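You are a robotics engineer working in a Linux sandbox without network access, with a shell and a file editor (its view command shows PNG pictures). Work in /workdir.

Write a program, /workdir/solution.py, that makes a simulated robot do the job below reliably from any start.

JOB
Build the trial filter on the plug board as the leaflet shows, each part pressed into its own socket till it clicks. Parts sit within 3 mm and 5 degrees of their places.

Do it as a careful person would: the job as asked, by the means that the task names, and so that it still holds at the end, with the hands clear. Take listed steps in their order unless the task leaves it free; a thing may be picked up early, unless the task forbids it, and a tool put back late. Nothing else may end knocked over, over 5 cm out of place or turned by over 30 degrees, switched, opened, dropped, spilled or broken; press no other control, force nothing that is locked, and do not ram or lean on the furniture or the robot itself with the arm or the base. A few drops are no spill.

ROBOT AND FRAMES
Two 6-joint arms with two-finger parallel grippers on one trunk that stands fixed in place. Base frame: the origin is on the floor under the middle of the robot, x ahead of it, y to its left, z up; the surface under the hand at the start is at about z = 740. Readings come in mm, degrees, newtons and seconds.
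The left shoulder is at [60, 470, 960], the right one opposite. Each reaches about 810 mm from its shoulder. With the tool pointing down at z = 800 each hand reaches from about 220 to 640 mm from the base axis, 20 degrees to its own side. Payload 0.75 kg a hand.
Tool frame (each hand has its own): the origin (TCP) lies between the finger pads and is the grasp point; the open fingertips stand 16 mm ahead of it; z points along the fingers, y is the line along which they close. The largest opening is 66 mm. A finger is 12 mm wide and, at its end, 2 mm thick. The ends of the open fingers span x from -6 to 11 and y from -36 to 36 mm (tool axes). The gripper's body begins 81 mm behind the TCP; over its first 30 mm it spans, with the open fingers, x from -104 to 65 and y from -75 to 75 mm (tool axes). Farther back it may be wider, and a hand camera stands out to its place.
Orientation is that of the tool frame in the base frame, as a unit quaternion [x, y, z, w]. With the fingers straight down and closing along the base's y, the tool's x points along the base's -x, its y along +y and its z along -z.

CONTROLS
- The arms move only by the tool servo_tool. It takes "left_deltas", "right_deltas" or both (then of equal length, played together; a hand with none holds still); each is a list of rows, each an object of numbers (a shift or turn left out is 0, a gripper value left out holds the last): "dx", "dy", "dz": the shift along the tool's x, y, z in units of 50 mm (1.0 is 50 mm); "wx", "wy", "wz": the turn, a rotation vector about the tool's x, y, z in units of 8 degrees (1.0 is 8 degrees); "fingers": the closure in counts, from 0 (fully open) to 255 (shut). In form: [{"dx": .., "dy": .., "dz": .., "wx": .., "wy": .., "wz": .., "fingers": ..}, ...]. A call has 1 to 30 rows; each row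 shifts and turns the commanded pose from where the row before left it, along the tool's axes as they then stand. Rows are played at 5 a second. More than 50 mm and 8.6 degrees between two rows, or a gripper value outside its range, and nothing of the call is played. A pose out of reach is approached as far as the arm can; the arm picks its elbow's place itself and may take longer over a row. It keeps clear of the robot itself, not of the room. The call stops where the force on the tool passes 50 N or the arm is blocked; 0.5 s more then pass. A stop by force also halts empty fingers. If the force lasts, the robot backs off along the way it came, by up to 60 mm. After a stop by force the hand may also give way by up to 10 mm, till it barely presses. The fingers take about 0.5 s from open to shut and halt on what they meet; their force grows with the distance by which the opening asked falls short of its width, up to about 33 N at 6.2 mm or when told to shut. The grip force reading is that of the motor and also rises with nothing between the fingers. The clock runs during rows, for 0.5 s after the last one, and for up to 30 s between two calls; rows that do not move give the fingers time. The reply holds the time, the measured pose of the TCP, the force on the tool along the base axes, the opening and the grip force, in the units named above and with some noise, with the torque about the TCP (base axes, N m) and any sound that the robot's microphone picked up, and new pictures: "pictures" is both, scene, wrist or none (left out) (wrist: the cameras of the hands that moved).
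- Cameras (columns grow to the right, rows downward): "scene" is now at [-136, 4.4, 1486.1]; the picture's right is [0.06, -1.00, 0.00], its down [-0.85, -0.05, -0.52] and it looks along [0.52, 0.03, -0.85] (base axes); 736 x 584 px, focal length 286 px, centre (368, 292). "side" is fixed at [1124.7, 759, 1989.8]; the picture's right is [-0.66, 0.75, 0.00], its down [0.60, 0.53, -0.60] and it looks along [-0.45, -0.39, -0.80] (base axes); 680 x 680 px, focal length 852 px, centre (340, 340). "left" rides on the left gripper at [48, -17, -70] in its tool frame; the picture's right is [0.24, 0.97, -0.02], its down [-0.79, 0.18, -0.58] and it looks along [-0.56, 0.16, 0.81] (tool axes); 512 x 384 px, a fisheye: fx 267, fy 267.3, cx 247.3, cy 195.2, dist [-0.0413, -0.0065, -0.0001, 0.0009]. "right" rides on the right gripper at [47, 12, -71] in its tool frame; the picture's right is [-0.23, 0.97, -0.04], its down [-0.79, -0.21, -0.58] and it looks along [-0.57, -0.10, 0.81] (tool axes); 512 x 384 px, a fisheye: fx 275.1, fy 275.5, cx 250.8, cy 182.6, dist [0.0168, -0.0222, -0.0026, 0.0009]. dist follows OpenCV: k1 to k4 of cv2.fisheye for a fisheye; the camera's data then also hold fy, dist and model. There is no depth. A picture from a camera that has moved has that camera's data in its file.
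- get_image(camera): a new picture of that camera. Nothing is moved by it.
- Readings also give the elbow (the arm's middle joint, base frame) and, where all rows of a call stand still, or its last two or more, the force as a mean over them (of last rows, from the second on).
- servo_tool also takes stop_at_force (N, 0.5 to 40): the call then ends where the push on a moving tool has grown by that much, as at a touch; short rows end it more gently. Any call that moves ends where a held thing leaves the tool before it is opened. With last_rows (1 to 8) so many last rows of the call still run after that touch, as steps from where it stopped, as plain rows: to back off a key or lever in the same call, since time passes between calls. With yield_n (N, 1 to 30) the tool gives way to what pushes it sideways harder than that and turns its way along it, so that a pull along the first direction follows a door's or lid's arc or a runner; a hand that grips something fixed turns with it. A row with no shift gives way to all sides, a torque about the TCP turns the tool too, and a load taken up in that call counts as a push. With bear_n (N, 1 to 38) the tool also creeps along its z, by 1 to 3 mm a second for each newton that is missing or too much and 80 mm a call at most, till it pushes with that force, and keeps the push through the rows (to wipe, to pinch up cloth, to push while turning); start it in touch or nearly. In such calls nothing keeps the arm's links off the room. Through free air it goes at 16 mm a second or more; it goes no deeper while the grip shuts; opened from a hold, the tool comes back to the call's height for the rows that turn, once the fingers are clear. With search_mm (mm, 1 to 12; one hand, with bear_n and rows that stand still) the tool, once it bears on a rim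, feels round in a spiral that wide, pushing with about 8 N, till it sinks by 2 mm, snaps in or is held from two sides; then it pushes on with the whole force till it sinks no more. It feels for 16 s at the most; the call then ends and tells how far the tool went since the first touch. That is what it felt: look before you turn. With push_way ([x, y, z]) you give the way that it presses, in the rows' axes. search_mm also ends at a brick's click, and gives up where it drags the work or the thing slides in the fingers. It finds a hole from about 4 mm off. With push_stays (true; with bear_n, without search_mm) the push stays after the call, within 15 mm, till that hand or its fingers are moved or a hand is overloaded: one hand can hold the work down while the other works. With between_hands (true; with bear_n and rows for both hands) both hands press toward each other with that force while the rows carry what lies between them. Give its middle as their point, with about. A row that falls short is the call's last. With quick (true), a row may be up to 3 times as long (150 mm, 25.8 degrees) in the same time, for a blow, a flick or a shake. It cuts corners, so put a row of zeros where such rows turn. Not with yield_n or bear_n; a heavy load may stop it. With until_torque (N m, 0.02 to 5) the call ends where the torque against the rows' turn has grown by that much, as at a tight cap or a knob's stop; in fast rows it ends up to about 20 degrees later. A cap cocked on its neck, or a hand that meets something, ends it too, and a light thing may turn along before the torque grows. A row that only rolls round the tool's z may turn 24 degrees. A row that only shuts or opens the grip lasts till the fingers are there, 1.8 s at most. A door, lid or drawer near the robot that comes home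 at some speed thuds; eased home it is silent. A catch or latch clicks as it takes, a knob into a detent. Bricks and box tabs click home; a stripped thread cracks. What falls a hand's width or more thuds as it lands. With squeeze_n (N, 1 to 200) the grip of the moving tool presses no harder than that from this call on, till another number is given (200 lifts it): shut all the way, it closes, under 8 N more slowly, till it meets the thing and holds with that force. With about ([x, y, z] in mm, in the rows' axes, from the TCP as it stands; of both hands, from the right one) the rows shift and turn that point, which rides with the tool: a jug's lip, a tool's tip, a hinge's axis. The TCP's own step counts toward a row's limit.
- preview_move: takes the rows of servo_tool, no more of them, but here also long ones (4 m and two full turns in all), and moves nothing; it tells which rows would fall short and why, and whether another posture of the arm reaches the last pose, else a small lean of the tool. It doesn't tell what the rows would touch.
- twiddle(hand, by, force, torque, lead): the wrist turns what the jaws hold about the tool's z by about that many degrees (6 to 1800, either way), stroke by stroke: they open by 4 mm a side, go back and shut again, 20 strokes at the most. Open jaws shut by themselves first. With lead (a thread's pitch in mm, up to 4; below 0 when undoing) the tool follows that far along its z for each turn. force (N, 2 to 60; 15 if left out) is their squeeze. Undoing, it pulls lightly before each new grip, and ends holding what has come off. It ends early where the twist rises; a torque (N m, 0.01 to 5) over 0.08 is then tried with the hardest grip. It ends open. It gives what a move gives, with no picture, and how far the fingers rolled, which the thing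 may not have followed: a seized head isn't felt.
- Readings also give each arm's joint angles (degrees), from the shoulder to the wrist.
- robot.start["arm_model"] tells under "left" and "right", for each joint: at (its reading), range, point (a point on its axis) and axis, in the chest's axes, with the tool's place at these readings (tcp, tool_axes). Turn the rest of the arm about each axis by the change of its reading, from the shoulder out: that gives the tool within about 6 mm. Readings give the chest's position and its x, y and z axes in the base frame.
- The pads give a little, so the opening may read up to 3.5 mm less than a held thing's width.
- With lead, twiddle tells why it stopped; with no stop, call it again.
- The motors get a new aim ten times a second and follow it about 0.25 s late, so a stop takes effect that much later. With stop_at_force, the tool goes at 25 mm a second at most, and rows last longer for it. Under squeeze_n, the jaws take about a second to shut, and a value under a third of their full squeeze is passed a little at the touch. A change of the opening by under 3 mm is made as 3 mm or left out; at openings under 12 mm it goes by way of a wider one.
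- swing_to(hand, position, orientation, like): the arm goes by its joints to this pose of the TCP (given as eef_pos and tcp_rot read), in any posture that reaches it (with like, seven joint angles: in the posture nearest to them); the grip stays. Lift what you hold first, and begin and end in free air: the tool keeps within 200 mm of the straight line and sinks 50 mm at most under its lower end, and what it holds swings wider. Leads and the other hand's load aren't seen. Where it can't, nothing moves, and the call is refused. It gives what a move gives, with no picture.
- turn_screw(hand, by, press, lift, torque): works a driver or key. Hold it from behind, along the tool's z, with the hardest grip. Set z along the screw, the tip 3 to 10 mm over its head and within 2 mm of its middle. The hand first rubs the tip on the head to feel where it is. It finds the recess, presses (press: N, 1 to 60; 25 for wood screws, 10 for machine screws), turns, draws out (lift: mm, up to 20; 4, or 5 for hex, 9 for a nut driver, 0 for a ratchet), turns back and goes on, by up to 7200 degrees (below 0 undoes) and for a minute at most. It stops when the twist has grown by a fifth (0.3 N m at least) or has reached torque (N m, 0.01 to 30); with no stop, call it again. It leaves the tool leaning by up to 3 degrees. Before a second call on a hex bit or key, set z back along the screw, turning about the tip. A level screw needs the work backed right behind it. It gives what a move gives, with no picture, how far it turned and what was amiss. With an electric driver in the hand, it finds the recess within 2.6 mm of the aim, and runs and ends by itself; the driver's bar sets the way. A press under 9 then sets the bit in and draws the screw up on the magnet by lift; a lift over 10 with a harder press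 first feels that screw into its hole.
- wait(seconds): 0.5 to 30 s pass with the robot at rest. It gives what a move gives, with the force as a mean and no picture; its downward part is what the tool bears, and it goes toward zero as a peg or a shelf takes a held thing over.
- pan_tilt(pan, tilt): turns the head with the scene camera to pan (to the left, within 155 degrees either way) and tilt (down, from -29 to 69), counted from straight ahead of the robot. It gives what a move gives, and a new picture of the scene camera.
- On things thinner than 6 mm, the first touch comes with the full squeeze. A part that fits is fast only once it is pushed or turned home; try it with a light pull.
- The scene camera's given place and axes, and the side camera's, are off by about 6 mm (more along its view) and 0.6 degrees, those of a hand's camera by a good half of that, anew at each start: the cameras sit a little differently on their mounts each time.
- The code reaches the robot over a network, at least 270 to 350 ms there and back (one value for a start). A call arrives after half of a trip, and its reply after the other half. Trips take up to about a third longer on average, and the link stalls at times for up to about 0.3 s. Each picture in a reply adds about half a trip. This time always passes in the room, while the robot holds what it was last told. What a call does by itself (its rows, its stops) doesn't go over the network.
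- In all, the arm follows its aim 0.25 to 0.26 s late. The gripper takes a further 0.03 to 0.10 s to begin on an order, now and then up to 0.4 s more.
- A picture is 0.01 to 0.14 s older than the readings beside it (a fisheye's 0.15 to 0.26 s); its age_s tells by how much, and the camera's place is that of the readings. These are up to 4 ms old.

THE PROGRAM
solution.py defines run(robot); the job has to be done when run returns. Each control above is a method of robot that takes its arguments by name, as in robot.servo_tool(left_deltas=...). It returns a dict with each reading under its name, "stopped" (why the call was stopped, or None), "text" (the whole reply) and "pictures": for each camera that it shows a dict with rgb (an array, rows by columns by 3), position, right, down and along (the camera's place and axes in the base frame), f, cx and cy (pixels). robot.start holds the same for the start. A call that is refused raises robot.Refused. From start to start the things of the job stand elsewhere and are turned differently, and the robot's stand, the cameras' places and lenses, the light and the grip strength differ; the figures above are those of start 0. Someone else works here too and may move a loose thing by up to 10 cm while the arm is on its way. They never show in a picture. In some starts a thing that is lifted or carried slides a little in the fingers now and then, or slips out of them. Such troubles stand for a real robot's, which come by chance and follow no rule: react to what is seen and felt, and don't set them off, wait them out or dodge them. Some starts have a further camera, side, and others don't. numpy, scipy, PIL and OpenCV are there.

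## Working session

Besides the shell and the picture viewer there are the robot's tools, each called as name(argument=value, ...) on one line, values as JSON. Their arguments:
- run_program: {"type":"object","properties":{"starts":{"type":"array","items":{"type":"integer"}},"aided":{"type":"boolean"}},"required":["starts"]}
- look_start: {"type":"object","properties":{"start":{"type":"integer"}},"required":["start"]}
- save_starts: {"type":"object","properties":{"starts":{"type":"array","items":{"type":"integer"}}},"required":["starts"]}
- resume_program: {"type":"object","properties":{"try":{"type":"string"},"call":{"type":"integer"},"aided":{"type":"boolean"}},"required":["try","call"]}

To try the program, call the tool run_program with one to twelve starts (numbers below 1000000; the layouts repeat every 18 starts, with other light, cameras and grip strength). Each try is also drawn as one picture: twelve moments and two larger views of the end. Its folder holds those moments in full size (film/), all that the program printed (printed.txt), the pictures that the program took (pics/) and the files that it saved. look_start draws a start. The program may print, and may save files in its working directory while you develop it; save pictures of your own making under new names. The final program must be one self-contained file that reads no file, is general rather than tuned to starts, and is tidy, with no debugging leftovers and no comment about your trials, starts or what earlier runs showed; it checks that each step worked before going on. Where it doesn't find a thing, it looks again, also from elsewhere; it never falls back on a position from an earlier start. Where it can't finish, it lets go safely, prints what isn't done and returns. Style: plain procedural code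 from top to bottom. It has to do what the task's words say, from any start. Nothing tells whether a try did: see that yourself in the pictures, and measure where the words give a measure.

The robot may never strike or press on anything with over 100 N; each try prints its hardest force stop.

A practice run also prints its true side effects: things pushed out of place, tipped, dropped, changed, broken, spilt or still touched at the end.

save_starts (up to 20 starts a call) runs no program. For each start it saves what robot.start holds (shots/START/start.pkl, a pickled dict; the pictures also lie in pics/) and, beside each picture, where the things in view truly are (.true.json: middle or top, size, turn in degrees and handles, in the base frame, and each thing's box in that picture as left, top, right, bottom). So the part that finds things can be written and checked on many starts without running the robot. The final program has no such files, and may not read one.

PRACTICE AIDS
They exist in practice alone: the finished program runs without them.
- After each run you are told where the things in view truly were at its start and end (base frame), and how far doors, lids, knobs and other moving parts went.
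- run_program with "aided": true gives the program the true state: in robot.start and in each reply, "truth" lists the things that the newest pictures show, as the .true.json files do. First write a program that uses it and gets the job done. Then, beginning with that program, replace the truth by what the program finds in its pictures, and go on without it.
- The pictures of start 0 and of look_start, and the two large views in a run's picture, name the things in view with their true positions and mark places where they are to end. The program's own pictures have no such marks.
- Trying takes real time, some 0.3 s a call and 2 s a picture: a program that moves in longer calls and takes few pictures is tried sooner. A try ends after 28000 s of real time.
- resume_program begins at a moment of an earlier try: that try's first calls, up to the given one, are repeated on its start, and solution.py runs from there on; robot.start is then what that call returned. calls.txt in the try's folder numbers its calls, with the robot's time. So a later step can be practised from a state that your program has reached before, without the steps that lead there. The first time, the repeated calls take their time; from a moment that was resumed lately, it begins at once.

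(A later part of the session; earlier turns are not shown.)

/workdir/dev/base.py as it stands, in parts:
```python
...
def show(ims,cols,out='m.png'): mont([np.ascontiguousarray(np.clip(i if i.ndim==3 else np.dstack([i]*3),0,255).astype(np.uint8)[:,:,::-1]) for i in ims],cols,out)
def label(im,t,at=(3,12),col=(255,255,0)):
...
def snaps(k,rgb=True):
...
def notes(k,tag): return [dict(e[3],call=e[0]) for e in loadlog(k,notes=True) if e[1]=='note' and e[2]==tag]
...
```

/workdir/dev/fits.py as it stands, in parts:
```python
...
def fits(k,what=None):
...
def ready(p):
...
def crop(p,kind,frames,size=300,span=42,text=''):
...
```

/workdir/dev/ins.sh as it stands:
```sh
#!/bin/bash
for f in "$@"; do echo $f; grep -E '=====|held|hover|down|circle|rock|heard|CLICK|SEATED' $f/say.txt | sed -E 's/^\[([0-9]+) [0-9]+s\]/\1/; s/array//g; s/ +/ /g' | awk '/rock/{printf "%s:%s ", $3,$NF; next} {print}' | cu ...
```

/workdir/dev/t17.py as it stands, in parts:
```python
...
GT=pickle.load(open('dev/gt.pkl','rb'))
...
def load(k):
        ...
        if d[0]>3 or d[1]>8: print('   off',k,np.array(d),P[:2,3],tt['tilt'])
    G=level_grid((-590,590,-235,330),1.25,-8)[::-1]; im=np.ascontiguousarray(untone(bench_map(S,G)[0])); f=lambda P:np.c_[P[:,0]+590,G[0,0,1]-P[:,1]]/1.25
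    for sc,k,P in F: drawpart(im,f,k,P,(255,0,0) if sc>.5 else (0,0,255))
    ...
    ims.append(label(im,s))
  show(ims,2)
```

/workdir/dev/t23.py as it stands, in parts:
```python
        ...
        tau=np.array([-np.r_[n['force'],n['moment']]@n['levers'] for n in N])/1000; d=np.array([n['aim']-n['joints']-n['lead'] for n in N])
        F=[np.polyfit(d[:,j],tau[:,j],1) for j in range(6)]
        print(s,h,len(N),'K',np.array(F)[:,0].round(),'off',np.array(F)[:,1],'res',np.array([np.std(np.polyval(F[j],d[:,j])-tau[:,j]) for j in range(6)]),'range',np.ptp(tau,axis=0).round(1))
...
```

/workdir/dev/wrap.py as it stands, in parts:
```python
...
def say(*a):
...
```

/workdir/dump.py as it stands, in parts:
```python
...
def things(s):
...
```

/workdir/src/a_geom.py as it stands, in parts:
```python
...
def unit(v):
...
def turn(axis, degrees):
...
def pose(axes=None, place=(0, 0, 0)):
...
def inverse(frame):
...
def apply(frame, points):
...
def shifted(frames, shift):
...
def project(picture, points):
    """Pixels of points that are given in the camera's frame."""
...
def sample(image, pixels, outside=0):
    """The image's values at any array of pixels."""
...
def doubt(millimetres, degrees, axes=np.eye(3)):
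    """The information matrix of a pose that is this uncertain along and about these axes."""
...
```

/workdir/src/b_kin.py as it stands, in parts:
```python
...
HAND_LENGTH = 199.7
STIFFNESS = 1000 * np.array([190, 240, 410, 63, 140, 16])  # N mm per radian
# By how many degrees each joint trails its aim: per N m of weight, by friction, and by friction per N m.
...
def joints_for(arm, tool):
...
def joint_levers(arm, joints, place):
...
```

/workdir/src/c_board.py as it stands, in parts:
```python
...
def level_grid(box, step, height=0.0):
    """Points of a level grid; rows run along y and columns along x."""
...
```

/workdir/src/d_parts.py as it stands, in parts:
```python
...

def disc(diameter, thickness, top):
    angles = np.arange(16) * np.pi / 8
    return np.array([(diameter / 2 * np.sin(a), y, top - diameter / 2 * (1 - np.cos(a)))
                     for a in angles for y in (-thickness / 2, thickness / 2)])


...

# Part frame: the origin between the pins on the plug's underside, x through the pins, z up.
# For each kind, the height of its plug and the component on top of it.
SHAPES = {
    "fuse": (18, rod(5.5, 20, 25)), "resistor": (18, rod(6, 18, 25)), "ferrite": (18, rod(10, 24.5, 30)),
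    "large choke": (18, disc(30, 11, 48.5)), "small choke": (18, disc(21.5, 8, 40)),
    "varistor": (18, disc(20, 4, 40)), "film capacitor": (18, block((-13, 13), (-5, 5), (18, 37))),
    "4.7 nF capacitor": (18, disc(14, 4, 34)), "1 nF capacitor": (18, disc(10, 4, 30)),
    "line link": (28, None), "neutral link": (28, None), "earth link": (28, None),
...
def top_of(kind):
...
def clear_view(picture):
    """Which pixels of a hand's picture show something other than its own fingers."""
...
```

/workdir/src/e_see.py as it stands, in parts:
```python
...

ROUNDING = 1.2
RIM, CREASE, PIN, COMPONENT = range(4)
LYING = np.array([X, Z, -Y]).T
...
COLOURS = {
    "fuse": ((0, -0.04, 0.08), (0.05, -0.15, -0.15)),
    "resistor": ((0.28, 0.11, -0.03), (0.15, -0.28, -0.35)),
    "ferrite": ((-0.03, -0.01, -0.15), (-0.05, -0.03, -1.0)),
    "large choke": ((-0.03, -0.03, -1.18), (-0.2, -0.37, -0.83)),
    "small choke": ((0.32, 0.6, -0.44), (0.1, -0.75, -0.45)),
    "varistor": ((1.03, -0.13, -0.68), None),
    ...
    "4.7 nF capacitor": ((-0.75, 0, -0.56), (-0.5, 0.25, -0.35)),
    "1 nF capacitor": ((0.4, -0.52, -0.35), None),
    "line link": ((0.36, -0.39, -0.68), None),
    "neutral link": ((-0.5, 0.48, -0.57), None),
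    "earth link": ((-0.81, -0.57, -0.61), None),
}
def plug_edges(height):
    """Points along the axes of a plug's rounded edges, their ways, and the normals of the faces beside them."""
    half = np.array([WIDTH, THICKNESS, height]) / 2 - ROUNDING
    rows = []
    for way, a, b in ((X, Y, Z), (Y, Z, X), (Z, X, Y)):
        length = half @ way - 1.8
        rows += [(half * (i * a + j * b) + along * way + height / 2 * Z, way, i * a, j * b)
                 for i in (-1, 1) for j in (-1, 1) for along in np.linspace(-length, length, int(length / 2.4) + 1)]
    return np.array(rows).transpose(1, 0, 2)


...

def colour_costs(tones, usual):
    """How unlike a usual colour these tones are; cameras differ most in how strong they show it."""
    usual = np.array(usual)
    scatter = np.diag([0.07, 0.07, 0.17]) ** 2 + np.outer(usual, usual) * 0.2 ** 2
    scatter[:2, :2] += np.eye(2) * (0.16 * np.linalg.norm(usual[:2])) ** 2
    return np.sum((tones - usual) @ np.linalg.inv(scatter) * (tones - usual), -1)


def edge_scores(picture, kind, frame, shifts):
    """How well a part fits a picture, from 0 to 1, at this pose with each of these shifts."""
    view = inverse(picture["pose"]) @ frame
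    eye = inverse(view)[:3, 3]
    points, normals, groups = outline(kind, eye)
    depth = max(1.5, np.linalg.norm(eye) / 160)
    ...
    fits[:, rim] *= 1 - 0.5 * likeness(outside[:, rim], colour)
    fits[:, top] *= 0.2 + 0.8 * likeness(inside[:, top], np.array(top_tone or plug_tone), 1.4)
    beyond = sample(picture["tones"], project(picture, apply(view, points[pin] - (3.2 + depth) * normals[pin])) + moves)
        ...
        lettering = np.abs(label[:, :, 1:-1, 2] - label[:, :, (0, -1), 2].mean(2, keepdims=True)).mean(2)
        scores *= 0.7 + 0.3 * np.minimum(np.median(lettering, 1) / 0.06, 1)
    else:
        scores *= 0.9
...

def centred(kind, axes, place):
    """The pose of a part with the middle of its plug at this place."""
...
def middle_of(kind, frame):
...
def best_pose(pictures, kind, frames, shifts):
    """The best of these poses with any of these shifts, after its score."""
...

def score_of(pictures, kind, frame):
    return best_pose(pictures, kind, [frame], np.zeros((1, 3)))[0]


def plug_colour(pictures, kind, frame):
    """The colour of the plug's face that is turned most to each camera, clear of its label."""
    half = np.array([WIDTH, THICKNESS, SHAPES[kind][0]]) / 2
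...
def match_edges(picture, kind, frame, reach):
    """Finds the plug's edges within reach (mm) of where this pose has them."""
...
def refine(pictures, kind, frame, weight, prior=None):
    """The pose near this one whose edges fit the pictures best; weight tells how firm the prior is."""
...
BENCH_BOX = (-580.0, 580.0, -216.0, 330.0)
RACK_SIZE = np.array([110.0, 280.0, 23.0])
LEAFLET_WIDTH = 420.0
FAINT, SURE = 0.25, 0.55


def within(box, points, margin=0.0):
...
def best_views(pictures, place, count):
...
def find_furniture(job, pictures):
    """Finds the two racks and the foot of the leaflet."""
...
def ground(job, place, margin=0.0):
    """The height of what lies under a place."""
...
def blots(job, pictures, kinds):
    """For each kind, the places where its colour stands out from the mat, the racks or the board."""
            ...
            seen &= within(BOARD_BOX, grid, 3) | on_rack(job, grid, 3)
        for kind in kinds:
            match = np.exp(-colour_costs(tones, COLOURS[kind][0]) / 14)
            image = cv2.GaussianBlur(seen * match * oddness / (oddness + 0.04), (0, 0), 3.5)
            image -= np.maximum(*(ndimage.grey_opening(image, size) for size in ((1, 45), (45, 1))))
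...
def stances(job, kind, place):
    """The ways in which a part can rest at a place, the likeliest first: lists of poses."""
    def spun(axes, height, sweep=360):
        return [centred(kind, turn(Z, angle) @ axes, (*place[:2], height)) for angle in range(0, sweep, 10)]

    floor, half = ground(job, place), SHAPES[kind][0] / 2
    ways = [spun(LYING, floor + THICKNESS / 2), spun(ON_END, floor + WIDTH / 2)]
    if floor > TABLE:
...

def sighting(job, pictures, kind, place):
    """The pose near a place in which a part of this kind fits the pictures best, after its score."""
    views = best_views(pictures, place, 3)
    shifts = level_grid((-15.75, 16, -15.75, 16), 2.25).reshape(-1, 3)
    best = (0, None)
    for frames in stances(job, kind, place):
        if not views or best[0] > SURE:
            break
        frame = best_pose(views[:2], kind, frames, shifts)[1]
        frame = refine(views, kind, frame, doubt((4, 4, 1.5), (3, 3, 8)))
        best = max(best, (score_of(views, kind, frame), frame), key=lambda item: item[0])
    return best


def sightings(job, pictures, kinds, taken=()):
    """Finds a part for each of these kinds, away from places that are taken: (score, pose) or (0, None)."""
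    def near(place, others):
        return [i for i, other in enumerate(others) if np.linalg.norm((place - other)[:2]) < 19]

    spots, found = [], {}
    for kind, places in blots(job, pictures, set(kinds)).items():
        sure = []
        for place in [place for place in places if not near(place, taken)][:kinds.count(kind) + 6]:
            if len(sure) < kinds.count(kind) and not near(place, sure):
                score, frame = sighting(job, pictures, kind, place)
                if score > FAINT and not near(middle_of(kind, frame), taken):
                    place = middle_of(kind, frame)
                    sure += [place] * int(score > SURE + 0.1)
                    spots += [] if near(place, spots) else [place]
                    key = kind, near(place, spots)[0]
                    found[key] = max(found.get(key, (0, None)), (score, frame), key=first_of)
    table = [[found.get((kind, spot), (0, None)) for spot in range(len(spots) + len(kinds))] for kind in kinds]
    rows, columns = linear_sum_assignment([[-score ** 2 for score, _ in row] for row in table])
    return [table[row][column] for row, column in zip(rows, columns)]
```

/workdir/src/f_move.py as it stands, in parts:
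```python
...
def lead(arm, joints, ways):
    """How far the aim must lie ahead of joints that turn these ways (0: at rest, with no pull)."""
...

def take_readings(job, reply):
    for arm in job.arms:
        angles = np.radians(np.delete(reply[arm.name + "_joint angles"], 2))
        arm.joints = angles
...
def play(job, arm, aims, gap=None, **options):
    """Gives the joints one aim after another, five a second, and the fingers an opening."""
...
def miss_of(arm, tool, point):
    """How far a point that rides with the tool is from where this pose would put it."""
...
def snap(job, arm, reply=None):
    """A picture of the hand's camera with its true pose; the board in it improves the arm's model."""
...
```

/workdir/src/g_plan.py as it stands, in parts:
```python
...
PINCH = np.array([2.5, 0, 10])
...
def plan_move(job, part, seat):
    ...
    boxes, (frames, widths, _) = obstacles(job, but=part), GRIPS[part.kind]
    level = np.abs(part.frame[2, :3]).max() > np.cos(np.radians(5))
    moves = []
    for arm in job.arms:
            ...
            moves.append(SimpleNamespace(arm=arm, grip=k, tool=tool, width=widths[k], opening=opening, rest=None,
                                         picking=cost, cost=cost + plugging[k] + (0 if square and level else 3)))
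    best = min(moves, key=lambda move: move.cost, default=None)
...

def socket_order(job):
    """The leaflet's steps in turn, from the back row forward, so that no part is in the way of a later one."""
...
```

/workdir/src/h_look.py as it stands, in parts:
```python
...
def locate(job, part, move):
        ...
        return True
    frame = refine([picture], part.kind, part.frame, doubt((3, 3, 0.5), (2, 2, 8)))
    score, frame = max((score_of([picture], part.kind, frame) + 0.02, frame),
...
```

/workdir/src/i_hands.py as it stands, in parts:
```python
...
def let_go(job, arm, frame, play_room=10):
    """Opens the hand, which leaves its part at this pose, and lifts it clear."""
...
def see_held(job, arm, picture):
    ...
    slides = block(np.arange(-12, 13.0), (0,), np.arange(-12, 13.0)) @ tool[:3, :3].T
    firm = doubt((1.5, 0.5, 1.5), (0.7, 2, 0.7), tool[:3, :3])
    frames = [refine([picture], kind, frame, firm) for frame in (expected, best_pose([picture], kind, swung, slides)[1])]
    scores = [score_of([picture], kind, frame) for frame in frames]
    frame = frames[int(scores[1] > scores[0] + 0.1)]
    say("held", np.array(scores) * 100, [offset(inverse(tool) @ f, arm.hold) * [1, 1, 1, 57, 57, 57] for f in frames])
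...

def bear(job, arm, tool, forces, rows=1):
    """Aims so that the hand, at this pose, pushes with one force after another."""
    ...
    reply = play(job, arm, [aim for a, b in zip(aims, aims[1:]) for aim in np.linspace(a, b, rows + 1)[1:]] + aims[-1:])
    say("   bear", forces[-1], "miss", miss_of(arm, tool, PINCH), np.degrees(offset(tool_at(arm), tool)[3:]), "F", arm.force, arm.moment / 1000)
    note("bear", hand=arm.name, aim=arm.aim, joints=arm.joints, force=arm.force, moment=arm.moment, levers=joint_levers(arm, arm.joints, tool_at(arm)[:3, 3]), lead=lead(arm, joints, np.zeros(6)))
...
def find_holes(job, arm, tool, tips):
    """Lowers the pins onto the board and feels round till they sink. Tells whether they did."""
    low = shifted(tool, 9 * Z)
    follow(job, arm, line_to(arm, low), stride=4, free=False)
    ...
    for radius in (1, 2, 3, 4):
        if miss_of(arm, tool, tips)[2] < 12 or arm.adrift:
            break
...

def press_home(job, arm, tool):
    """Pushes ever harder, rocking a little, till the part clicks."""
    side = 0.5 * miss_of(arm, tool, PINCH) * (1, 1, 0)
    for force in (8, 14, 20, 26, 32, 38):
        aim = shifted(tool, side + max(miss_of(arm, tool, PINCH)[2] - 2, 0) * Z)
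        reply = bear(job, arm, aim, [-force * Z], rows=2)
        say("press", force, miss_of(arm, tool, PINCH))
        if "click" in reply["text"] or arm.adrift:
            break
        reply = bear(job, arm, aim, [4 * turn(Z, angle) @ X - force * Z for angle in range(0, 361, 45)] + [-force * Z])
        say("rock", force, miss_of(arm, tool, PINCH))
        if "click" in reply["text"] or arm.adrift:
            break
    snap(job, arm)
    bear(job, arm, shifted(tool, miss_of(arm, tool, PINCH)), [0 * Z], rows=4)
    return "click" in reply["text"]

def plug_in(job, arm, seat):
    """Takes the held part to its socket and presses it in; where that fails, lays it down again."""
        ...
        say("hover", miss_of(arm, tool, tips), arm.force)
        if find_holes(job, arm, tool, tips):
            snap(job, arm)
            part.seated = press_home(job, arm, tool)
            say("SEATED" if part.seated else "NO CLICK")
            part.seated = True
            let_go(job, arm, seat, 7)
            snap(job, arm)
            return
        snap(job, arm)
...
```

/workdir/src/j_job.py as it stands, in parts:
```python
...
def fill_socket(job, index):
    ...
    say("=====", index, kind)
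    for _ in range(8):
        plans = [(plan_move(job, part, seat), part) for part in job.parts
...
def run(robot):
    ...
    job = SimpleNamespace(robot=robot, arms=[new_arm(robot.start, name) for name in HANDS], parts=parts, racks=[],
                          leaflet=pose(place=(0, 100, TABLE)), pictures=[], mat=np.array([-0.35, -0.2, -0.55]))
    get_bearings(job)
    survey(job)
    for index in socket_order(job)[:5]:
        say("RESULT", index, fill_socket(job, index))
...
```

```bash
cd /workdir && cat > dev/t24.py <<'E'
from fits import *
import collections
def resid(p,kind,F):
    v=inverse(p['pose'])@F; pts,found,ac=match_edges(p,kind,F,1.5); w=np.linalg.norm(ac,axis=1); sc=p['f']/np.linalg.norm(v[:3,3]); r=np.sum((found-project(p,apply(v,pts)))*unit(ac),1)/sc
    h=SHAPES[kind][0]; g={'side':(w>.9)&(np.abs(pts[:,0])>15.6),'bottom':(w>.9)&(pts[:,2]<1.3)&(np.abs(pts[:,0])<15),'top':(w>.9)&(pts[:,2]>h-1.3)&(np.abs(pts[:,0])<15),'comp':(w<.45)&(pts[:,2]>h),'pin':(w<.45)&(pts[:,2]<0)}
    return np.array([np.mean(np.clip(r[m],-1.2,1.2)) if m.sum()>1 else np.nan for m in g.values()])
for s in (0,6,7):
    seen=set()
    for p,f in fits((15,s)):
        kind=f['kind']; F=f['frame']; key=(kind,f['what'],F[2,3]>0)
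        if key in seen: continue
        seen.add(key); p=ready(p)
        if f['what']=='locate':
            if abs(F[2,1])<.9: continue
            m=middle_of(kind,F); F=centred(kind,turn(Z,np.degrees(np.arctan2(F[1,0],F[0,0])))@LYING,(*m[:2],8.5 if m[2]>0 else -16.5)); F=refine([p],kind,F,doubt((4,4,.01),(.01,.01,8)))
        else: F=refine([p],kind,f['expected'],doubt((2,2,.01),(.01,.01,2),p['pose'][:3,:3]))
        print(s,f['what'],kind,F[2,3].round(),resid(p,kind,F))
E
python3 dev/t24.py; python3 - <<'E'
import sys; sys.path.insert(0,'/workdir/dev')
from base import *
print({t['name']:t['size'] for t in things(0)})
E
```

```text
0 locate fuse -17.0 [-0.51  0.05  0.08 -0.31 -0.28]
0 locate fuse 8.0 [-0.36 -0.01 -0.01 -0.07 -0.03]
0 held fuse 21.0 [-0.48 -0.16 -0.75  0.23  0.34]
0 locate large choke -17.0 [-0.52 -0.28 -0.69 -0.23 -0.42]
0 locate large choke 8.0 [-0.41 -0.06   nan -0.28 -0.02]
0 held small choke 23.0 [-0.44  1.07   nan -0.02   nan]
0 locate line link -17.0 [-0.46 -0.31 -0.15   nan -0.28]
0 locate line link 8.0 [-0.36   nan -0.11   nan  0.11]
0 held large choke 21.0 [ 0.07  0.16   nan -0.36  0.21]
6 locate fuse -17.0 [-0.12 -1.2  -0.2  -0.3  -0.31]
6 held fuse 21.0 [-0.32 -0.27  0.08 -0.    0.2 ]
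6 locate large choke -17.0 [-0.66 -0.24   nan  0.04 -0.45]
6 locate large choke 8.0 [-0.62 -0.04   nan  0.1   0.13]
6 locate small choke -17.0 [-0.09 -0.11  0.09 -0.04  0.11]
6 held small choke 19.0 [-0.23 -0.05 -0.03 -0.16  0.12]
6 locate line link -17.0 [-0.25  0.07  0.06   nan -0.13]
6 locate line link 8.0 [-0.4  -0.36 -0.8    nan -0.08]
6 held line link 22.0 [-0.26  0.09  0.1    nan  0.14]
6 locate neutral link -17.0 [-0.1  -1.18 -0.5    nan -0.08]
6 locate neutral link 8.0 [-0.47 -0.36 -0.43   nan -0.07]
6 held neutral link 22.0 [-0.26 -0.11 -0.03   nan  0.12]
7 locate fuse -17.0 [-0.6   0.17  0.19 -0.42 -0.28]
7 locate fuse 8.0 [-0.28 -0.38 -0.33 -0.23 -0.15]
7 held fuse 21.0 [-0.15 -0.17 -0.1   0.16  0.06]
7 locate small choke -17.0 [-0.29 -0.16 -0.04 -0.3  -0.58]
7 locate small choke 8.0 [-0.47 -0.23 -0.62 -0.39 -0.52]
7 held small choke 19.0 [-0.1  -0.04  0.27 -0.18 -0.02]
7 locate large choke -17.0 [-0.55 -0.11   nan -0.19 -0.57]
7 locate large choke 8.0 [-0.37 -0.28   nan -0.22 -0.35]
7 locate line link -17.0 [-0.33 -0.44 -0.49   nan -0.23]
7 locate line link 8.0 [-0.38 -0.38 -0.4    nan  0.03]
7 held line link 21.0 [-0.16 -0.05  0.11   nan  0.01]
{'earth link': [34.0, 17.0, 43.0], 'ferrite plug': [34.0, 17.0, 45.0], 'film capacitor': [34.0, 17.0, 52.0], 'fuse plug': [34.0, 17.0, 40.0], 'large choke': [34.0, 17.0, 64.0], 'line link': [34.0, 17.0, 43.0], 'neutral link': [34.0, 17.0, 43.0], 'resistor plug': [34.0, 17.0, 40.0], 'small choke': [34.0, 17.0, 55.0], 'varistor plug': [34.0, 17.0, 55.0]}
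```

```bash
cd /workdir && python3 - <<'E'
import sys; sys.path.insert(0,'/workdir/dev')
from base import *
for s in range(37):
    T=[t for t in things(s) if t['name'].replace(' plug','') in SHAPES]; z=np.median([t['centre'][2] for t in T])
    o=[(t['name'][:7],t.get('tilt',0),int(t['centre'][2]-z)) for t in T if abs(t.get('tilt',0)-90)>2 or abs(t['centre'][2]-z)>1.5]
    if o: print(s,o)
E
```

```text
0 [('small c', 0, 25)]
1 [('neutral', 0, 19)]
2 [('film ca', 99, 2)]
4 [('fuse pl', 74, 3), ('large c', 98, 0)]
5 [('earth l', 0, 19), ('neutral', 77, 1)]
8 [('film ca', 96, 2)]
10 [('neutral', 77, 2)]
14 [('large c', 102, 0)]
15 [('small c', 99, 2)]
17 [('fuse pl', 90, 2), ('large c', 100, 2)]
18 [('small c', 0, 25)]
19 [('neutral', 0, 19)]
20 [('film ca', 99, 2)]
22 [('fuse pl', 74, 3), ('large c', 98, 0)]
23 [('earth l', 0, 19), ('neutral', 77, 1)]
26 [('film ca', 100, 2)]
28 [('large c', 97, 0), ('neutral', 90, 9)]
32 [('large c', 98, 0)]
33 [('small c', 99, 2)]
35 [('fuse pl', 90, 2), ('large c', 100, 2)]
36 [('small c', 0, 25)]
```

```bash
cd /workdir && python3 - <<'E'
s=open('src/e_see.py').read()
s=s.replace('ROUNDING = 1.2','ROUNDING = 1.8').replace('RACK_SIZE = np.array([110.0, 280.0, 23.0])','RACK_SIZE = np.array([110.0, 280.0, 21.5])')
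s=s.replace('np.array(top_tone or plug_tone), 1.4)','np.array(top_tone) if top_tone else colour, 1.4)')
s=s.replace('doubt((4, 4, 1.5), (3, 3, 8))','RESTING').replace('FAINT, SURE = 0.25, 0.55','FAINT, SURE = 0.25, 0.55\nRESTING = doubt((4, 4, 0.15), (0.2, 0.2, 8))')
s=s.replace("length = half @ way - 1.8","length = half @ way - 1.2")
open('src/e_see.py','w').write(s)
E
cat > dev/t25.py <<'E'
from fits import *
ims=[]
for s,kind,at in ((6,'film capacitor',(-162,-197)),(7,'large choke',(200,-187)),(7,'neutral link',(471,-58)),(0,'varistor',(68,118)),(0,'small choke',(-325,18)),(7,'line link',(-220,270))):
    job,S=load((14,s)); find_furniture(job,S); P=min((g[1] for g in GT[s] if g[0]==kind),key=lambda P:np.linalg.norm(P[:2,3]-at)); m=middle_of(kind,P)
    B=blots(job,S,[kind])[kind]; r=[(i,(b-m)[:2].round()) for i,b in enumerate(B) if np.linalg.norm((b-m)[:2])<30]; V=best_views(S,m,3); Q=refine(V,kind,P,RESTING)
    sc,F=sighting(job,S,kind,B[r[0][0]] if r else m); print(s,kind,r,sc,[round(score_of([p],kind,Q),2) for p in V],plug_colour(V,kind,Q))
    ims+=[crop(p,kind,[Q,F],text=s) for p in (V*3)[:3]]
show(ims,6)
E
python3 dev/t25.py
```

```text
6 film capacitor [(8, array([-11., -10.])), (9, array([-13.,  20.]))] 0.6849412867460675 [np.float64(0.62), np.float64(0.74), np.float64(0.69)] [ 0.17 -1.3  -0.39]
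7 large choke [(12, array([10., -2.])), (30, array([ 12., -26.])), (33, array([ -4., -26.]))] 0.527802780519425 [np.float64(0.54), np.float64(0.52)] [-0.03 -0.01 -1.11]
7 neutral link [(1, array([ 2., -6.]))] 0.5876254448613673 [np.float64(0.57), np.float64(0.68)] [-0.56  0.39 -0.69]
0 varistor [(0, array([-8.,  4.]))] 0.47545039961591146 [np.float64(0.53), np.float64(0.76), np.float64(0.11)] [ 1.18  0.28 -0.7 ]
0 small choke [(2, array([ -1., -14.])), (4, array([ 1., 14.]))] 0.49163304189573903 [np.float64(0.5), np.float64(0.63), np.float64(0.44)] [ 0.37  0.63 -0.65]
7 line link [(0, array([ 3., -5.]))] 0.5342377546421699 [np.float64(0.49), np.float64(0.58), np.float64(0.53)] [ 0.21 -0.26 -0.52]
```

View /workdir/m.png

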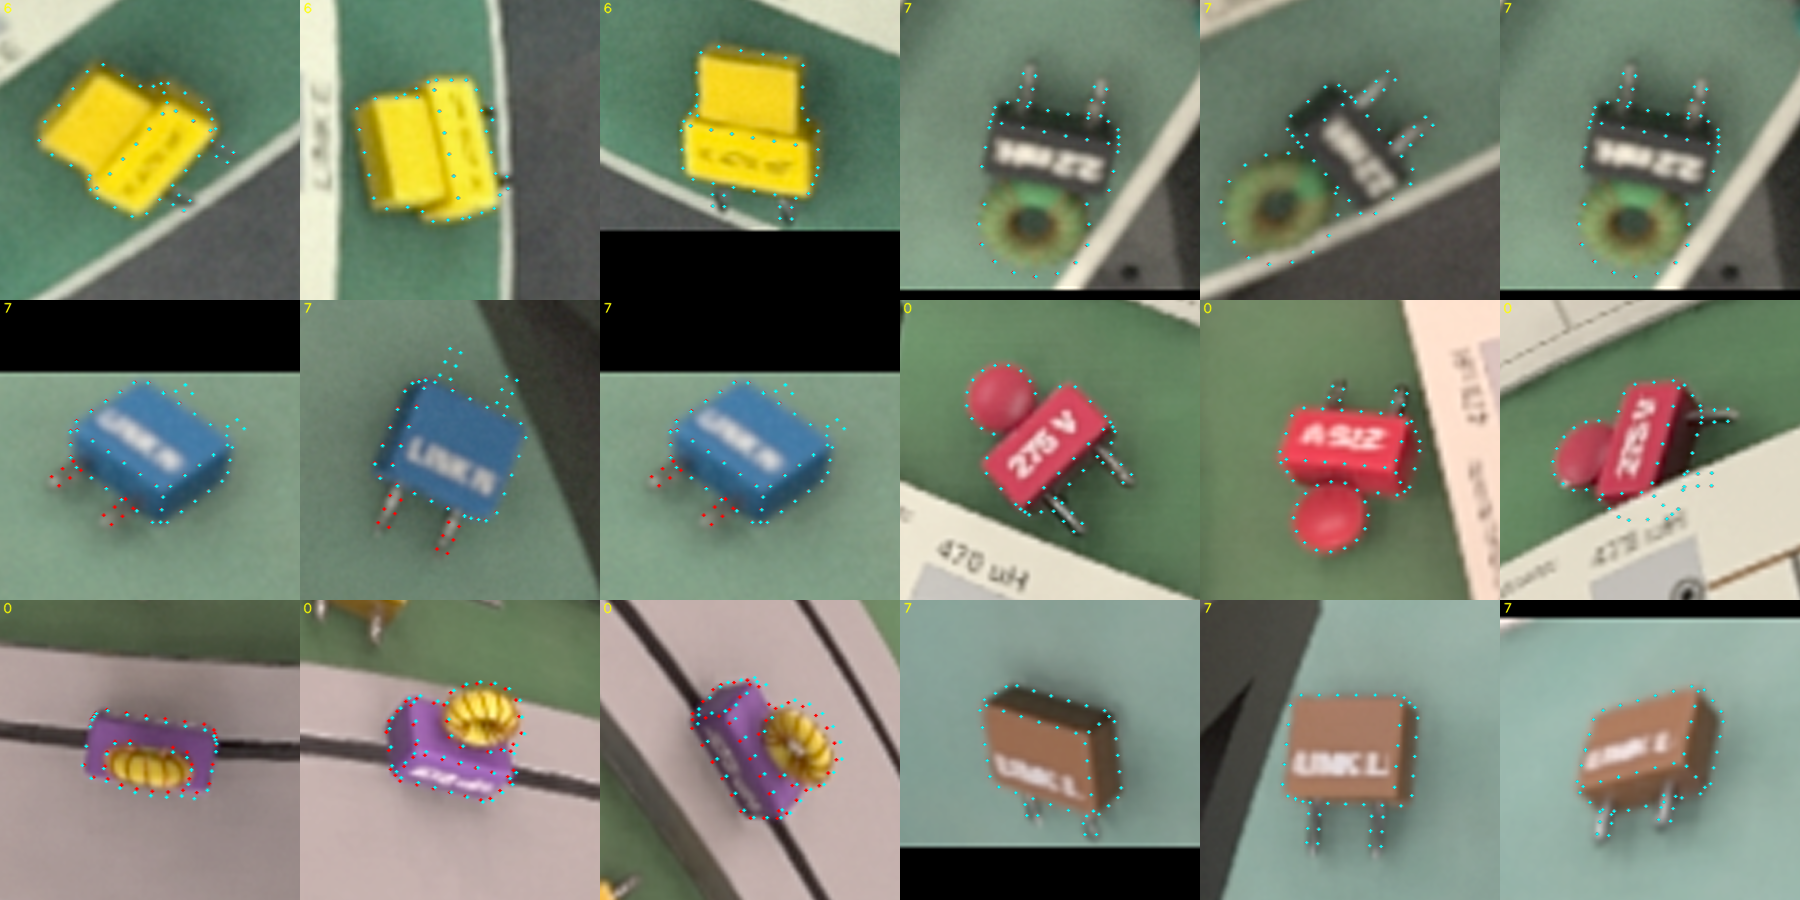

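```bash
cd /workdir && cat > dev/t26.py <<'E'
from fits import *
for k in ((14,0),(14,3),(14,6),(14,7),(10,28),(10,1),(10,4)):
  S=snaps(k)[:32]; B=inverse(notes(k,'arms')[0]['arms'][0]['base']); out=[]
  for u in (-380,0,380):
    rows=[]
    for p in S:
        v=np.arange(-300,-180,.5); P=np.stack(np.broadcast_arrays(u+np.arange(-40,41,10)[:,None],v,-25),-1); px=project(p,apply(inverse(p['pose']),P))
        if sample(clear_view(p),px).min()<.5 or np.linalg.norm(p['pose'][:3,3]-(u,-220,0))>450: continue
        g=np.median(sample(p['rgb'].astype(np.float32),px)[...,0],0); i=g.argmax(); e=p['pose'][:3,3]
        if g[i]<130: continue
        lo=i-np.argmax(g[i::-1]<(g[i]+g[max(i-20,0)])/2); hi=i+np.argmax(g[i:]<(g[i]+g[min(i+30,len(g)-1)])/2)
        rows.append(((v[i]-e[1])/(e[2]+25),v[lo],v[hi]))
    out.append(np.array(sorted(rows)))
  print(k,B[:3,3])
  for r in out: print('   ',' '.join('%.2f:%d/%d'%tuple(x) for x in r[::max(1,len(r)//6)]))
E
python3 dev/t26.py
```

```text
(14, 0) [440.19 141.88 766.41]
    -0.32:-223/-215 -0.22:-223/-216
    -0.95:-220/-214 -0.72:-221/-215 -0.58:-221/-215 -0.54:-222/-215 -0.47:-222/-215 -0.27:-222/-215
    
(14, 3) [468.53  29.68 771.25]
    -0.32:-222/-216
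    -0.79:-220/-215 -0.62:-221/-216 -0.53:-221/-216 -0.50:-222/-216 -0.49:-222/-215
    
(14, 6) [496.68 110.69 769.16]
    -0.05:-224/-216
    -0.79:-221/-215 -0.72:-221/-215 -0.49:-222/-215 -0.48:-222/-216
    
(14, 7) [474.44  69.54 772.45]
    -0.07:-223/-215
    -0.81:-221/-215 -0.62:-222/-215 -0.55:-222/-215 -0.52:-222/-215
    
(10, 28) [475.18  42.42 768.54]
    
    -0.70:-222/-215 -0.69:-222/-215 -0.59:-221/-215 -0.59:-222/-215
    
(10, 1) [435.27  13.02 772.35]
    
    -0.70:-221/-215 -0.70:-221/-215 -0.60:-221/-215 -0.60:-222/-215 -0.32:-223/-215
    -0.56:-221/-215
(10, 4) [427.15 -46.48 775.01]
    
    -0.70:-221/-215 -0.70:-221/-216 -0.61:-221/-215 -0.59:-221/-215 -0.27:-222/-216
    
```

```bash
cd /workdir && python3 - <<'E'
s=open('src/e_see.py').read()
a=s.index('def colour_costs'); b=s.index('def edge_scores')
s=s[:a]+'''def colour_costs(tones, usual):
    """How unlike a usual colour these tones are; cameras differ most in how strong they show it."""
    def tamed(values):
        return values / (1 + np.linalg.norm(values[..., :2], axis=-1, keepdims=True) * (1, 1, 0))

    return np.sum(((tamed(tones) - tamed(np.array(usual))) / (0.065, 0.075, 0.19)) ** 2, -1)


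'''+s[b:]
a=s.index('def score_of'); b=s.index('def plug_colour')
s=s[:a]+'''def score_of(pictures, kind, frame):
    """How well a part fits the two pictures that it fits best; something may hide it in others."""
    return np.mean(sorted(edge_scores(picture, kind, frame, np.zeros((1, 3)))[0] for picture in pictures)[-2:])


'''+s[b:]
s=s.replace("image = cv2.GaussianBlur(seen * match * oddness / (oddness + 0.04), (0, 0), 3.5)","image = cv2.GaussianBlur(weight * match, (0, 0), 3.5)")
s=s.replace("""        for kind in kinds:
            match =""","""        weight = seen * oddness / (oddness + 0.04) * np.where(within(BENCH_BOX, grid, -4), 1, 0.3)
        for kind in kinds:
            match =""")
a=s.index('def sighting(')
s=s[:a]+'''def sighting(job, pictures, kind, place):
    """The pose near a place in which a part of this kind fits the pictures best, after its score."""
    views = best_views(pictures, place, 3)
    shifts = level_grid((-15.75, 16, -15.75, 16), 2.25).reshape(-1, 3)
    best = (0, None)
    for frames in stances(job, kind, place):
        if not views or best[0] > SURE:
            break
        frame = refine(views, kind, best_pose(views[:2], kind, frames, shifts)[1], RESTING)
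        rivals = [frame]
        if SHAPES[kind][1] is None:
            rivals += [refine(views, kind, centred(kind, turn(Z, angle) @ frame[:3, :3], middle_of(kind, frame)), RESTING)
                       for angle in (90, 180, 270)]
        best = max(best, *[(score_of(views, kind, frame), frame) for frame in rivals], key=first_of)
    return best


def sightings(job, pictures, kinds, taken=()):
    """Finds a part for each of these kinds, away from places that are taken: (score, pose) or (0, None)."""
    def near(place, others):
        return [i for i, other in enumerate(others) if np.linalg.norm((place - other)[:2]) < 19]

    def settled(kind):
        return [spots[spot] for (other, spot), (score, _) in found.items()
                if score > (SURE + 0.05 if kind == other else 0.7) and kind in (other, None)]

    spots, found = [], {}
    queues = {kind: [place for place in places if not near(place, taken)]
              for kind, places in blots(job, pictures, set(kinds)).items()}
    for rank in range(14):
        for kind, places in queues.items():
            if rank < len(places) and len(settled(kind)) < kinds.count(kind):
                if near(places[rank], settled(kind) + settled(None) * (rank >= kinds.count(kind))):
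                    continue
                score, frame = sighting(job, pictures, kind, places[rank])
                if score > FAINT and not near(middle_of(kind, frame), taken):
                    place = middle_of(kind, frame)
                    spots += [] if near(place, spots) else [place]
                    key = kind, near(place, spots)[0]
                    found[key] = max(found.get(key, (0, None)), (score, frame), key=first_of)
    table = [[found.get((kind, spot), (0, None)) for spot in range(len(spots) + len(kinds))] for kind in kinds]
    rows, columns = linear_sum_assignment([[-score ** 2 for score, _ in row] for row in table])
    return [table[row][column] for row, column in zip(rows, columns)]
'''
s=s.replace("scores *= 0.7 + 0.3 * np.minimum(np.median(lettering, 1) / 0.06, 1)","""margins = np.abs(label[:, :, 0, 2] - label[:, :, -1, 2])
        scores *= 0.7 + 0.3 * np.clip((np.median(lettering, 1) - 0.5 * margins.mean(1)) / 0.05, 0, 1)""")
open('src/e_see.py','w').write(s)

s=open('src/d_parts.py').read()
a=s.index('def disc('); b=s.index('# Part frame')
s=s[:a]+'''def disc(diameter, thickness, top, rounding=0.45):
    """A disc with a rounded rim that stands on edge, with its axis along y."""
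    rim = min(rounding * thickness, diameter / 2)
    rings = [(diameter / 2 - rim * (1 - np.cos(a)), np.sign(a) * (thickness / 2 - rim) + rim * np.sin(a))
             for a in np.radians([-80, -25, 25, 80])]
    return np.array([(radius * np.sin(a), y, top - diameter / 2 + radius * np.cos(a))
                     for a in np.arange(16) * np.pi / 8 for radius, y in rings])


def rod(diameter, length, top):
    return disc(diameter, length, top, 0.04)[:, [1, 0, 2]]


'''+s[b:]
open('src/d_parts.py','w').write(s)
s=open('dev/t17.py').read()
s=s.replace("    G=level_grid","""    for sc,k,P in F: COL.append((s,k,plug_colour(best_views(S,middle_of(k,P),3),k,P),sc))
    G=level_grid""").replace("  ims=[]\n","  ims=[]; COL=[]\n").replace("  show(ims,2)","  show(ims,2); pickle.dump(COL,open(f'dev/col{sys.argv[1]}.pkl','wb'))")
open('dev/t17.py','w').write(s)
E
(python3 dev/t17.py 10 1 2 4 5 28 > /tmp/a.txt &  python3 dev/t17.py 14 0 3 6 7; wait; cat /tmp/a.txt)
```

```text
0 2.4s 4.7s found 19 [0.61 0.61 0.64 0.64 0.72 0.86] [ 37.13 176.02]
   off line link [99 99  0] [-407.98 -207.55] 90
3 2.3s 10.5s found 20 [0.51 0.59 0.6  0.63 0.69 0.84] [  1.09 215.31]
6 2.3s 8.1s found 20 [0.33 0.53 0.59 0.61 0.71 0.84] [ 31.2  212.55]
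   off film capacitor [10.21 13.55  0.33] [-162.28 -196.68] 90
7 2.2s 13.3s found 20 [0.55 0.56 0.57 0.62 0.67 0.8 ] [ 77.82 206.1 ]
1 2.2s 21.9s found 19 [0.36 0.47 0.48 0.49 0.6  0.76] [-13.44 215.  ]
   off varistor [13.83  1.07  0.36] [ 89.98 163.79] 90
2 2.2s 23.7s found 20 [0.54 0.57 0.58 0.58 0.66 0.81] [-16.82 212.1 ]
4 2.1s 12.7s found 20 [0.52 0.53 0.61 0.63 0.72 0.83] [ 25.56 209.  ]
5 2.4s 12.7s found 20 [0.55 0.56 0.58 0.63 0.69 0.8 ] [ 28.62 161.64]
28 2.2s 19.8s found 20 [0.38 0.42 0.45 0.46 0.63 0.76] [ -7.91 203.31]
   off neutral link [ 3.09 15.08  0.42] [265.55   3.56] 90
```

```bash
cd /workdir && python3 - <<'E'
s=open('src/e_see.py').read()
s=s.replace('''        return [centred(kind, turn(Z, angle) @ axes, (*place[:2], height)) for angle in range(0, sweep, 10)]

    floor, half = ground(job, place), SHAPES[kind][0] / 2
''','''        return [centred(kind, turn(Z, angle) @ axes, (*place[:2], height)) @ pose(place=-extra * (1 - axes[2, 2] ** 2) * Z)
                for angle in range(0, sweep, 10)]

    floor, half = ground(job, place), SHAPES[kind][0] / 2
    extra = 0 if COLOURS[kind][1] else 0.3 * (top_of(kind) - 2 * half)
''')
open('src/e_see.py','w').write(s)
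E
sed -i "s/^for s,kind,at in .*/for k,s,kind,at in ((14,6,'film capacitor',(-162,-197)),(14,0,'line link',(-408,-207)),(10,1,'varistor',(90,163)),(10,28,'neutral link',(265,3))):/; s/load((14,s))/load((k,s))/" dev/t25.py; python3 dev/t25.py; python3 - <<'E'
import sys; sys.path.insert(0,'/workdir/dev')
from base import *
C=pickle.load(open('dev/col10.pkl','rb'))+pickle.load(open('dev/col14.pkl','rb'))
for k in SHAPES:
    c=np.array([x[2] for x in C if x[1]==k]); t=c/(1+np.linalg.norm(c[:,:2],axis=1,keepdims=True)*(1,1,0)); print(k,np.median(c,0),t.std(0),colour_costs(c,COLOURS[k][0]).max().round(1),np.min([x[3] for x in C if x[1]==k]).round(2))
E
```

```text
6 film capacitor [(1, array([-5., 20.]))] 0.640583489460211 [np.float64(0.64), np.float64(0.76), np.float64(0.7)] [ 0.17 -1.3  -0.39]
0 line link [(2, array([4., 7.]))] 0.6022923399750106 [np.float64(0.64), np.float64(0.54), np.float64(0.61)] [ 0.32 -0.6  -0.86]
1 varistor [(0, array([  2., -23.]))] 0.7552462886253952 [np.float64(0.79), np.float64(0.64), np.float64(0.72)] [ 0.76 -0.24 -0.51]
28 neutral link [(0, array([0., 3.]))] 0.4170844681210699 [np.float64(-0.05), np.float64(-0.01), np.float64(-0.01)] [-0.34  0.04 -0.81]
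fuse [-0.01 -0.03  0.14] [0.04 0.02 0.08] 1.9 0.47
resistor [ 0.29  0.08 -0.  ] [0.06 0.03 0.09] 5.5 0.52
ferrite [-0.02  0.   -0.13] [0.03 0.02 0.1 ] 2.1 0.59
large choke [-0.03 -0.04 -1.11] [0.04 0.03 0.2 ] 7.5 0.45
small choke [ 0.27  0.49 -0.45] [0.03 0.04 0.13] 5.2 0.59
varistor [ 0.94 -0.09 -0.7 ] [0.05 0.11 0.08] 8.1 0.36
film capacitor [ 0.1  -0.84 -0.2 ] [0.03 0.1  0.17] 12.4 0.33
4.7 nF capacitor [-0.81 -0.02 -0.54] [0.04 0.03 0.13] 3.3 0.56
1 nF capacitor [ 0.49 -0.54 -0.34] [0.07 0.07 0.08] 3.6 0.63
line link [ 0.28 -0.3  -0.7 ] [0.04 0.05 0.12] 6.2 0.53
neutral link [-0.48  0.47 -0.58] [0.03 0.04 0.1 ] 2.3 0.42
earth link [-0.69 -0.49 -0.62] [0.03 0.03 0.09] 2.5 0.38
```

View /workdir/m.png

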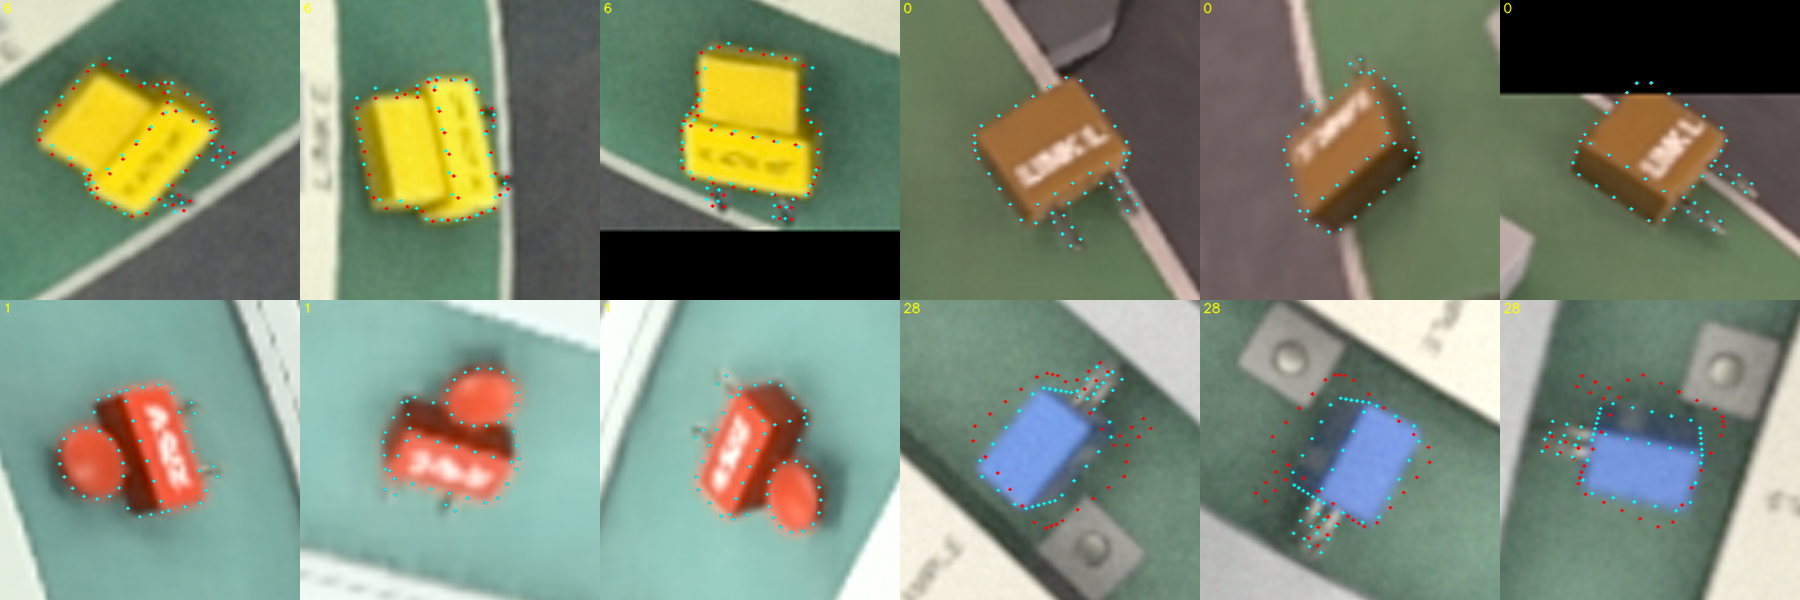

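```bash
cd /workdir && python3 - <<'E'
s=open('src/e_see.py').read()
a=s.index('    def settled(kind):'); b=s.index('    table = [[')
s=s[:a]+'''    def owner(spot):
        return max((score, kind) for (kind, other), (score, _) in found.items() if other == spot)

    spots, found = [], {}
    queues = blots(job, pictures, sorted(set(kinds)))
    for rank in range(14):
        for kind, places in queues.items():
            owners = [owner(spot) for spot in range(len(spots))]
            own = [place for place, (score, other) in zip(spots, owners) if other == kind and score > SURE + 0.05]
            known = [place for place, (score, _) in zip(spots, owners) if score > SURE + 0.15]
            if not places or (len(own) >= kinds.count(kind) and rank > kinds.count(kind)):
                continue
            place = places.pop(0)
            if near(place, [*taken, *own] + known * (rank >= kinds.count(kind))):
                continue
            score, frame = sighting(job, pictures, kind, place)
            if score > FAINT and not near(middle_of(kind, frame), taken):
                place = middle_of(kind, frame)
                spots += [] if near(place, spots) else [place]
                key = kind, near(place, spots)[0]
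                found[key] = max(found.get(key, (0, None)), (score, frame), key=first_of)
'''+s[b:]
s=s.replace("queues = blots(job, pictures, sorted(set(kinds)))","""queues = {kind: [place for place in places if not near(place, taken)]
              for kind, places in blots(job, pictures, sorted(set(kinds))).items()}""").replace("near(place, [*taken, *own] + known","near(place, own + known")
s=s.replace('"line link": ((0.36, -0.39, -0.68), None)','"line link": ((0.3, -0.33, -0.7), None)').replace('"1 nF capacitor": ((0.4, -0.52, -0.35), None)','"1 nF capacitor": ((0.47, -0.54, -0.34), None)').replace('"earth link": ((-0.81, -0.57, -0.61), None)','"earth link": ((-0.72, -0.51, -0.61), None)').replace('((0.32, 0.6, -0.44)','((0.29, 0.53, -0.45)')
open('src/e_see.py','w').write(s)

s=open('src/h_look.py').read()
s=s.replace("doubt((3, 3, 0.5), (2, 2, 8))","RESTING")
open('src/h_look.py','w').write(s)
s=open('src/g_plan.py').read()
s=s.replace("    level = np.abs(part.frame[2, :3]).max() > np.cos(np.radians(5))\n","").replace("(0 if square and level else 3)","(0 if square else 3)")
open('src/g_plan.py','w').write(s)
s=open('src/b_kin.py').read()
s=s.replace("[190, 240, 410, 63, 140, 16]","[150, 200, 330, 58, 140, 14]")
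open('src/b_kin.py','w').write(s)

s=open('src/i_hands.py').read()
s=s.replace('''    firm = doubt((1.5, 0.5, 1.5), (0.7, 2, 0.7), tool[:3, :3])
    frames = [refine([picture], kind, frame, firm) for frame in (expected, best_pose([picture], kind, swung, slides)[1])]
''','''    frames = [refine([picture], kind, expected, doubt((0.6, 1.5, 0.06), (0.5, 0.3, 0.7), picture["pose"][:3, :3])),
              refine([picture], kind, best_pose([picture], kind, swung, slides)[1],
                     doubt((1.5, 0.5, 1.5), (0.5, 4, 0.5), tool[:3, :3]))]
''').replace("scores[0] + 0.1)]","scores[0] + 0.15)]")
s=s.replace("low = shifted(tool, 9 * Z)","low = shifted(tool, 5 * Z)").replace("[2] < 12","[2] < 11.2")
a=s.index('def press_home'); b=s.index('def plug_in')
s=s[:a]+'''def press_home(job, arm, tool):
    """Pushes ever harder, rocking a little, till the part clicks."""
    side, push = 0.7 * miss_of(arm, tool, PINCH) * (1, 1, 0), 10 + max(arm.force[2], 0)
    for force in (12, 22, 30, 36, 40, 41, 41):
        if job.clicked or arm.adrift:
            break
        push += min(force - arm.force[2], 14)
        aim = shifted(tool, side + max(miss_of(arm, tool, PINCH)[2] - 3, 0) * Z)
        bear(job, arm, aim, [3.5 * turn(Z, angle) @ X - push * Z for angle in range(0, 421, 60)] + [-push * Z])
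        say("rock", force, miss_of(arm, tool, PINCH))
    snap(job, arm)
    bear(job, arm, shifted(tool, miss_of(arm, tool, PINCH)), [0 * Z])


'''+s[b:]
a=s.index('def bear('); b=s.index('    say("   bear"')
s=s[:a]+'''def bear(job, arm, tool, forces):
    """Aims so that the hand, at this pose, pushes with one force after another."""
    joints = joints_for(arm, tool)
    lever = joint_levers(arm, joints, apply(tool, PINCH))[:3]
    arm.ways = np.zeros(6)
    aims = [joints + lead(arm, joints, arm.ways) + force @ lever / STIFFNESS for force in forces]
    reply = play(job, arm, [*np.linspace(arm.aim, aims[0], 4)[1:-1], *aims])
'''+s[b:]
s=s.replace('''        if find_holes(job, arm, tool, tips):
            snap(job, arm)
            part.seated = press_home(job, arm, tool)
            say("SEATED" if part.seated else "NO CLICK")
            part.seated = True
            let_go(job, arm, seat, 7)
            snap(job, arm)
''','''        job.clicked = False
        if find_holes(job, arm, tool, tips):
            press_home(job, arm, tool)
            part.seated = job.clicked
            say("SEATED" if part.seated else "NO CLICK")
            let_go(job, arm, seat if part.seated else shifted(seat, 6 * Z), 7)
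''')
open('src/i_hands.py','w').write(s)
s=open('src/f_move.py').read()
s=s.replace('''def take_readings(job, reply):
''','''def take_readings(job, reply):
    job.clicked |= any(sound in str(reply.get("heard")) for sound in ("snap", "click"))
''')
open('src/f_move.py','w').write(s)
s=open('src/j_job.py').read()
s=s.replace("socket_order(job)[:5]","socket_order(job)").replace("pictures=[], mat","pictures=[], clicked=False, mat").replace("range(8)","range(6)")
open('src/j_job.py','w').write(s)
E
./mk.sh; (python3 dev/t17.py 10 1 28 > /tmp/a.txt &  python3 dev/t17.py 14 0 6; wait; cat /tmp/a.txt)
```

```text
0 2.5s 7.1s found 20 [0.61 0.62 0.63 0.64 0.72 0.87] [ 37.13 176.02]
6 2.6s 9.8s found 20 [0.53 0.6  0.61 0.64 0.71 0.84] [ 31.2  212.55]
1 2.3s 25.4s found 19 [0.47 0.48 0.49 0.52 0.63 0.76] [-13.44 215.  ]
28 2.3s 20.8s found 20 [0.39 0.42 0.45 0.46 0.63 0.76] [ -7.91 203.31]
   off neutral link [ 3.09 15.08  0.42] [265.55   3.56] 90
```

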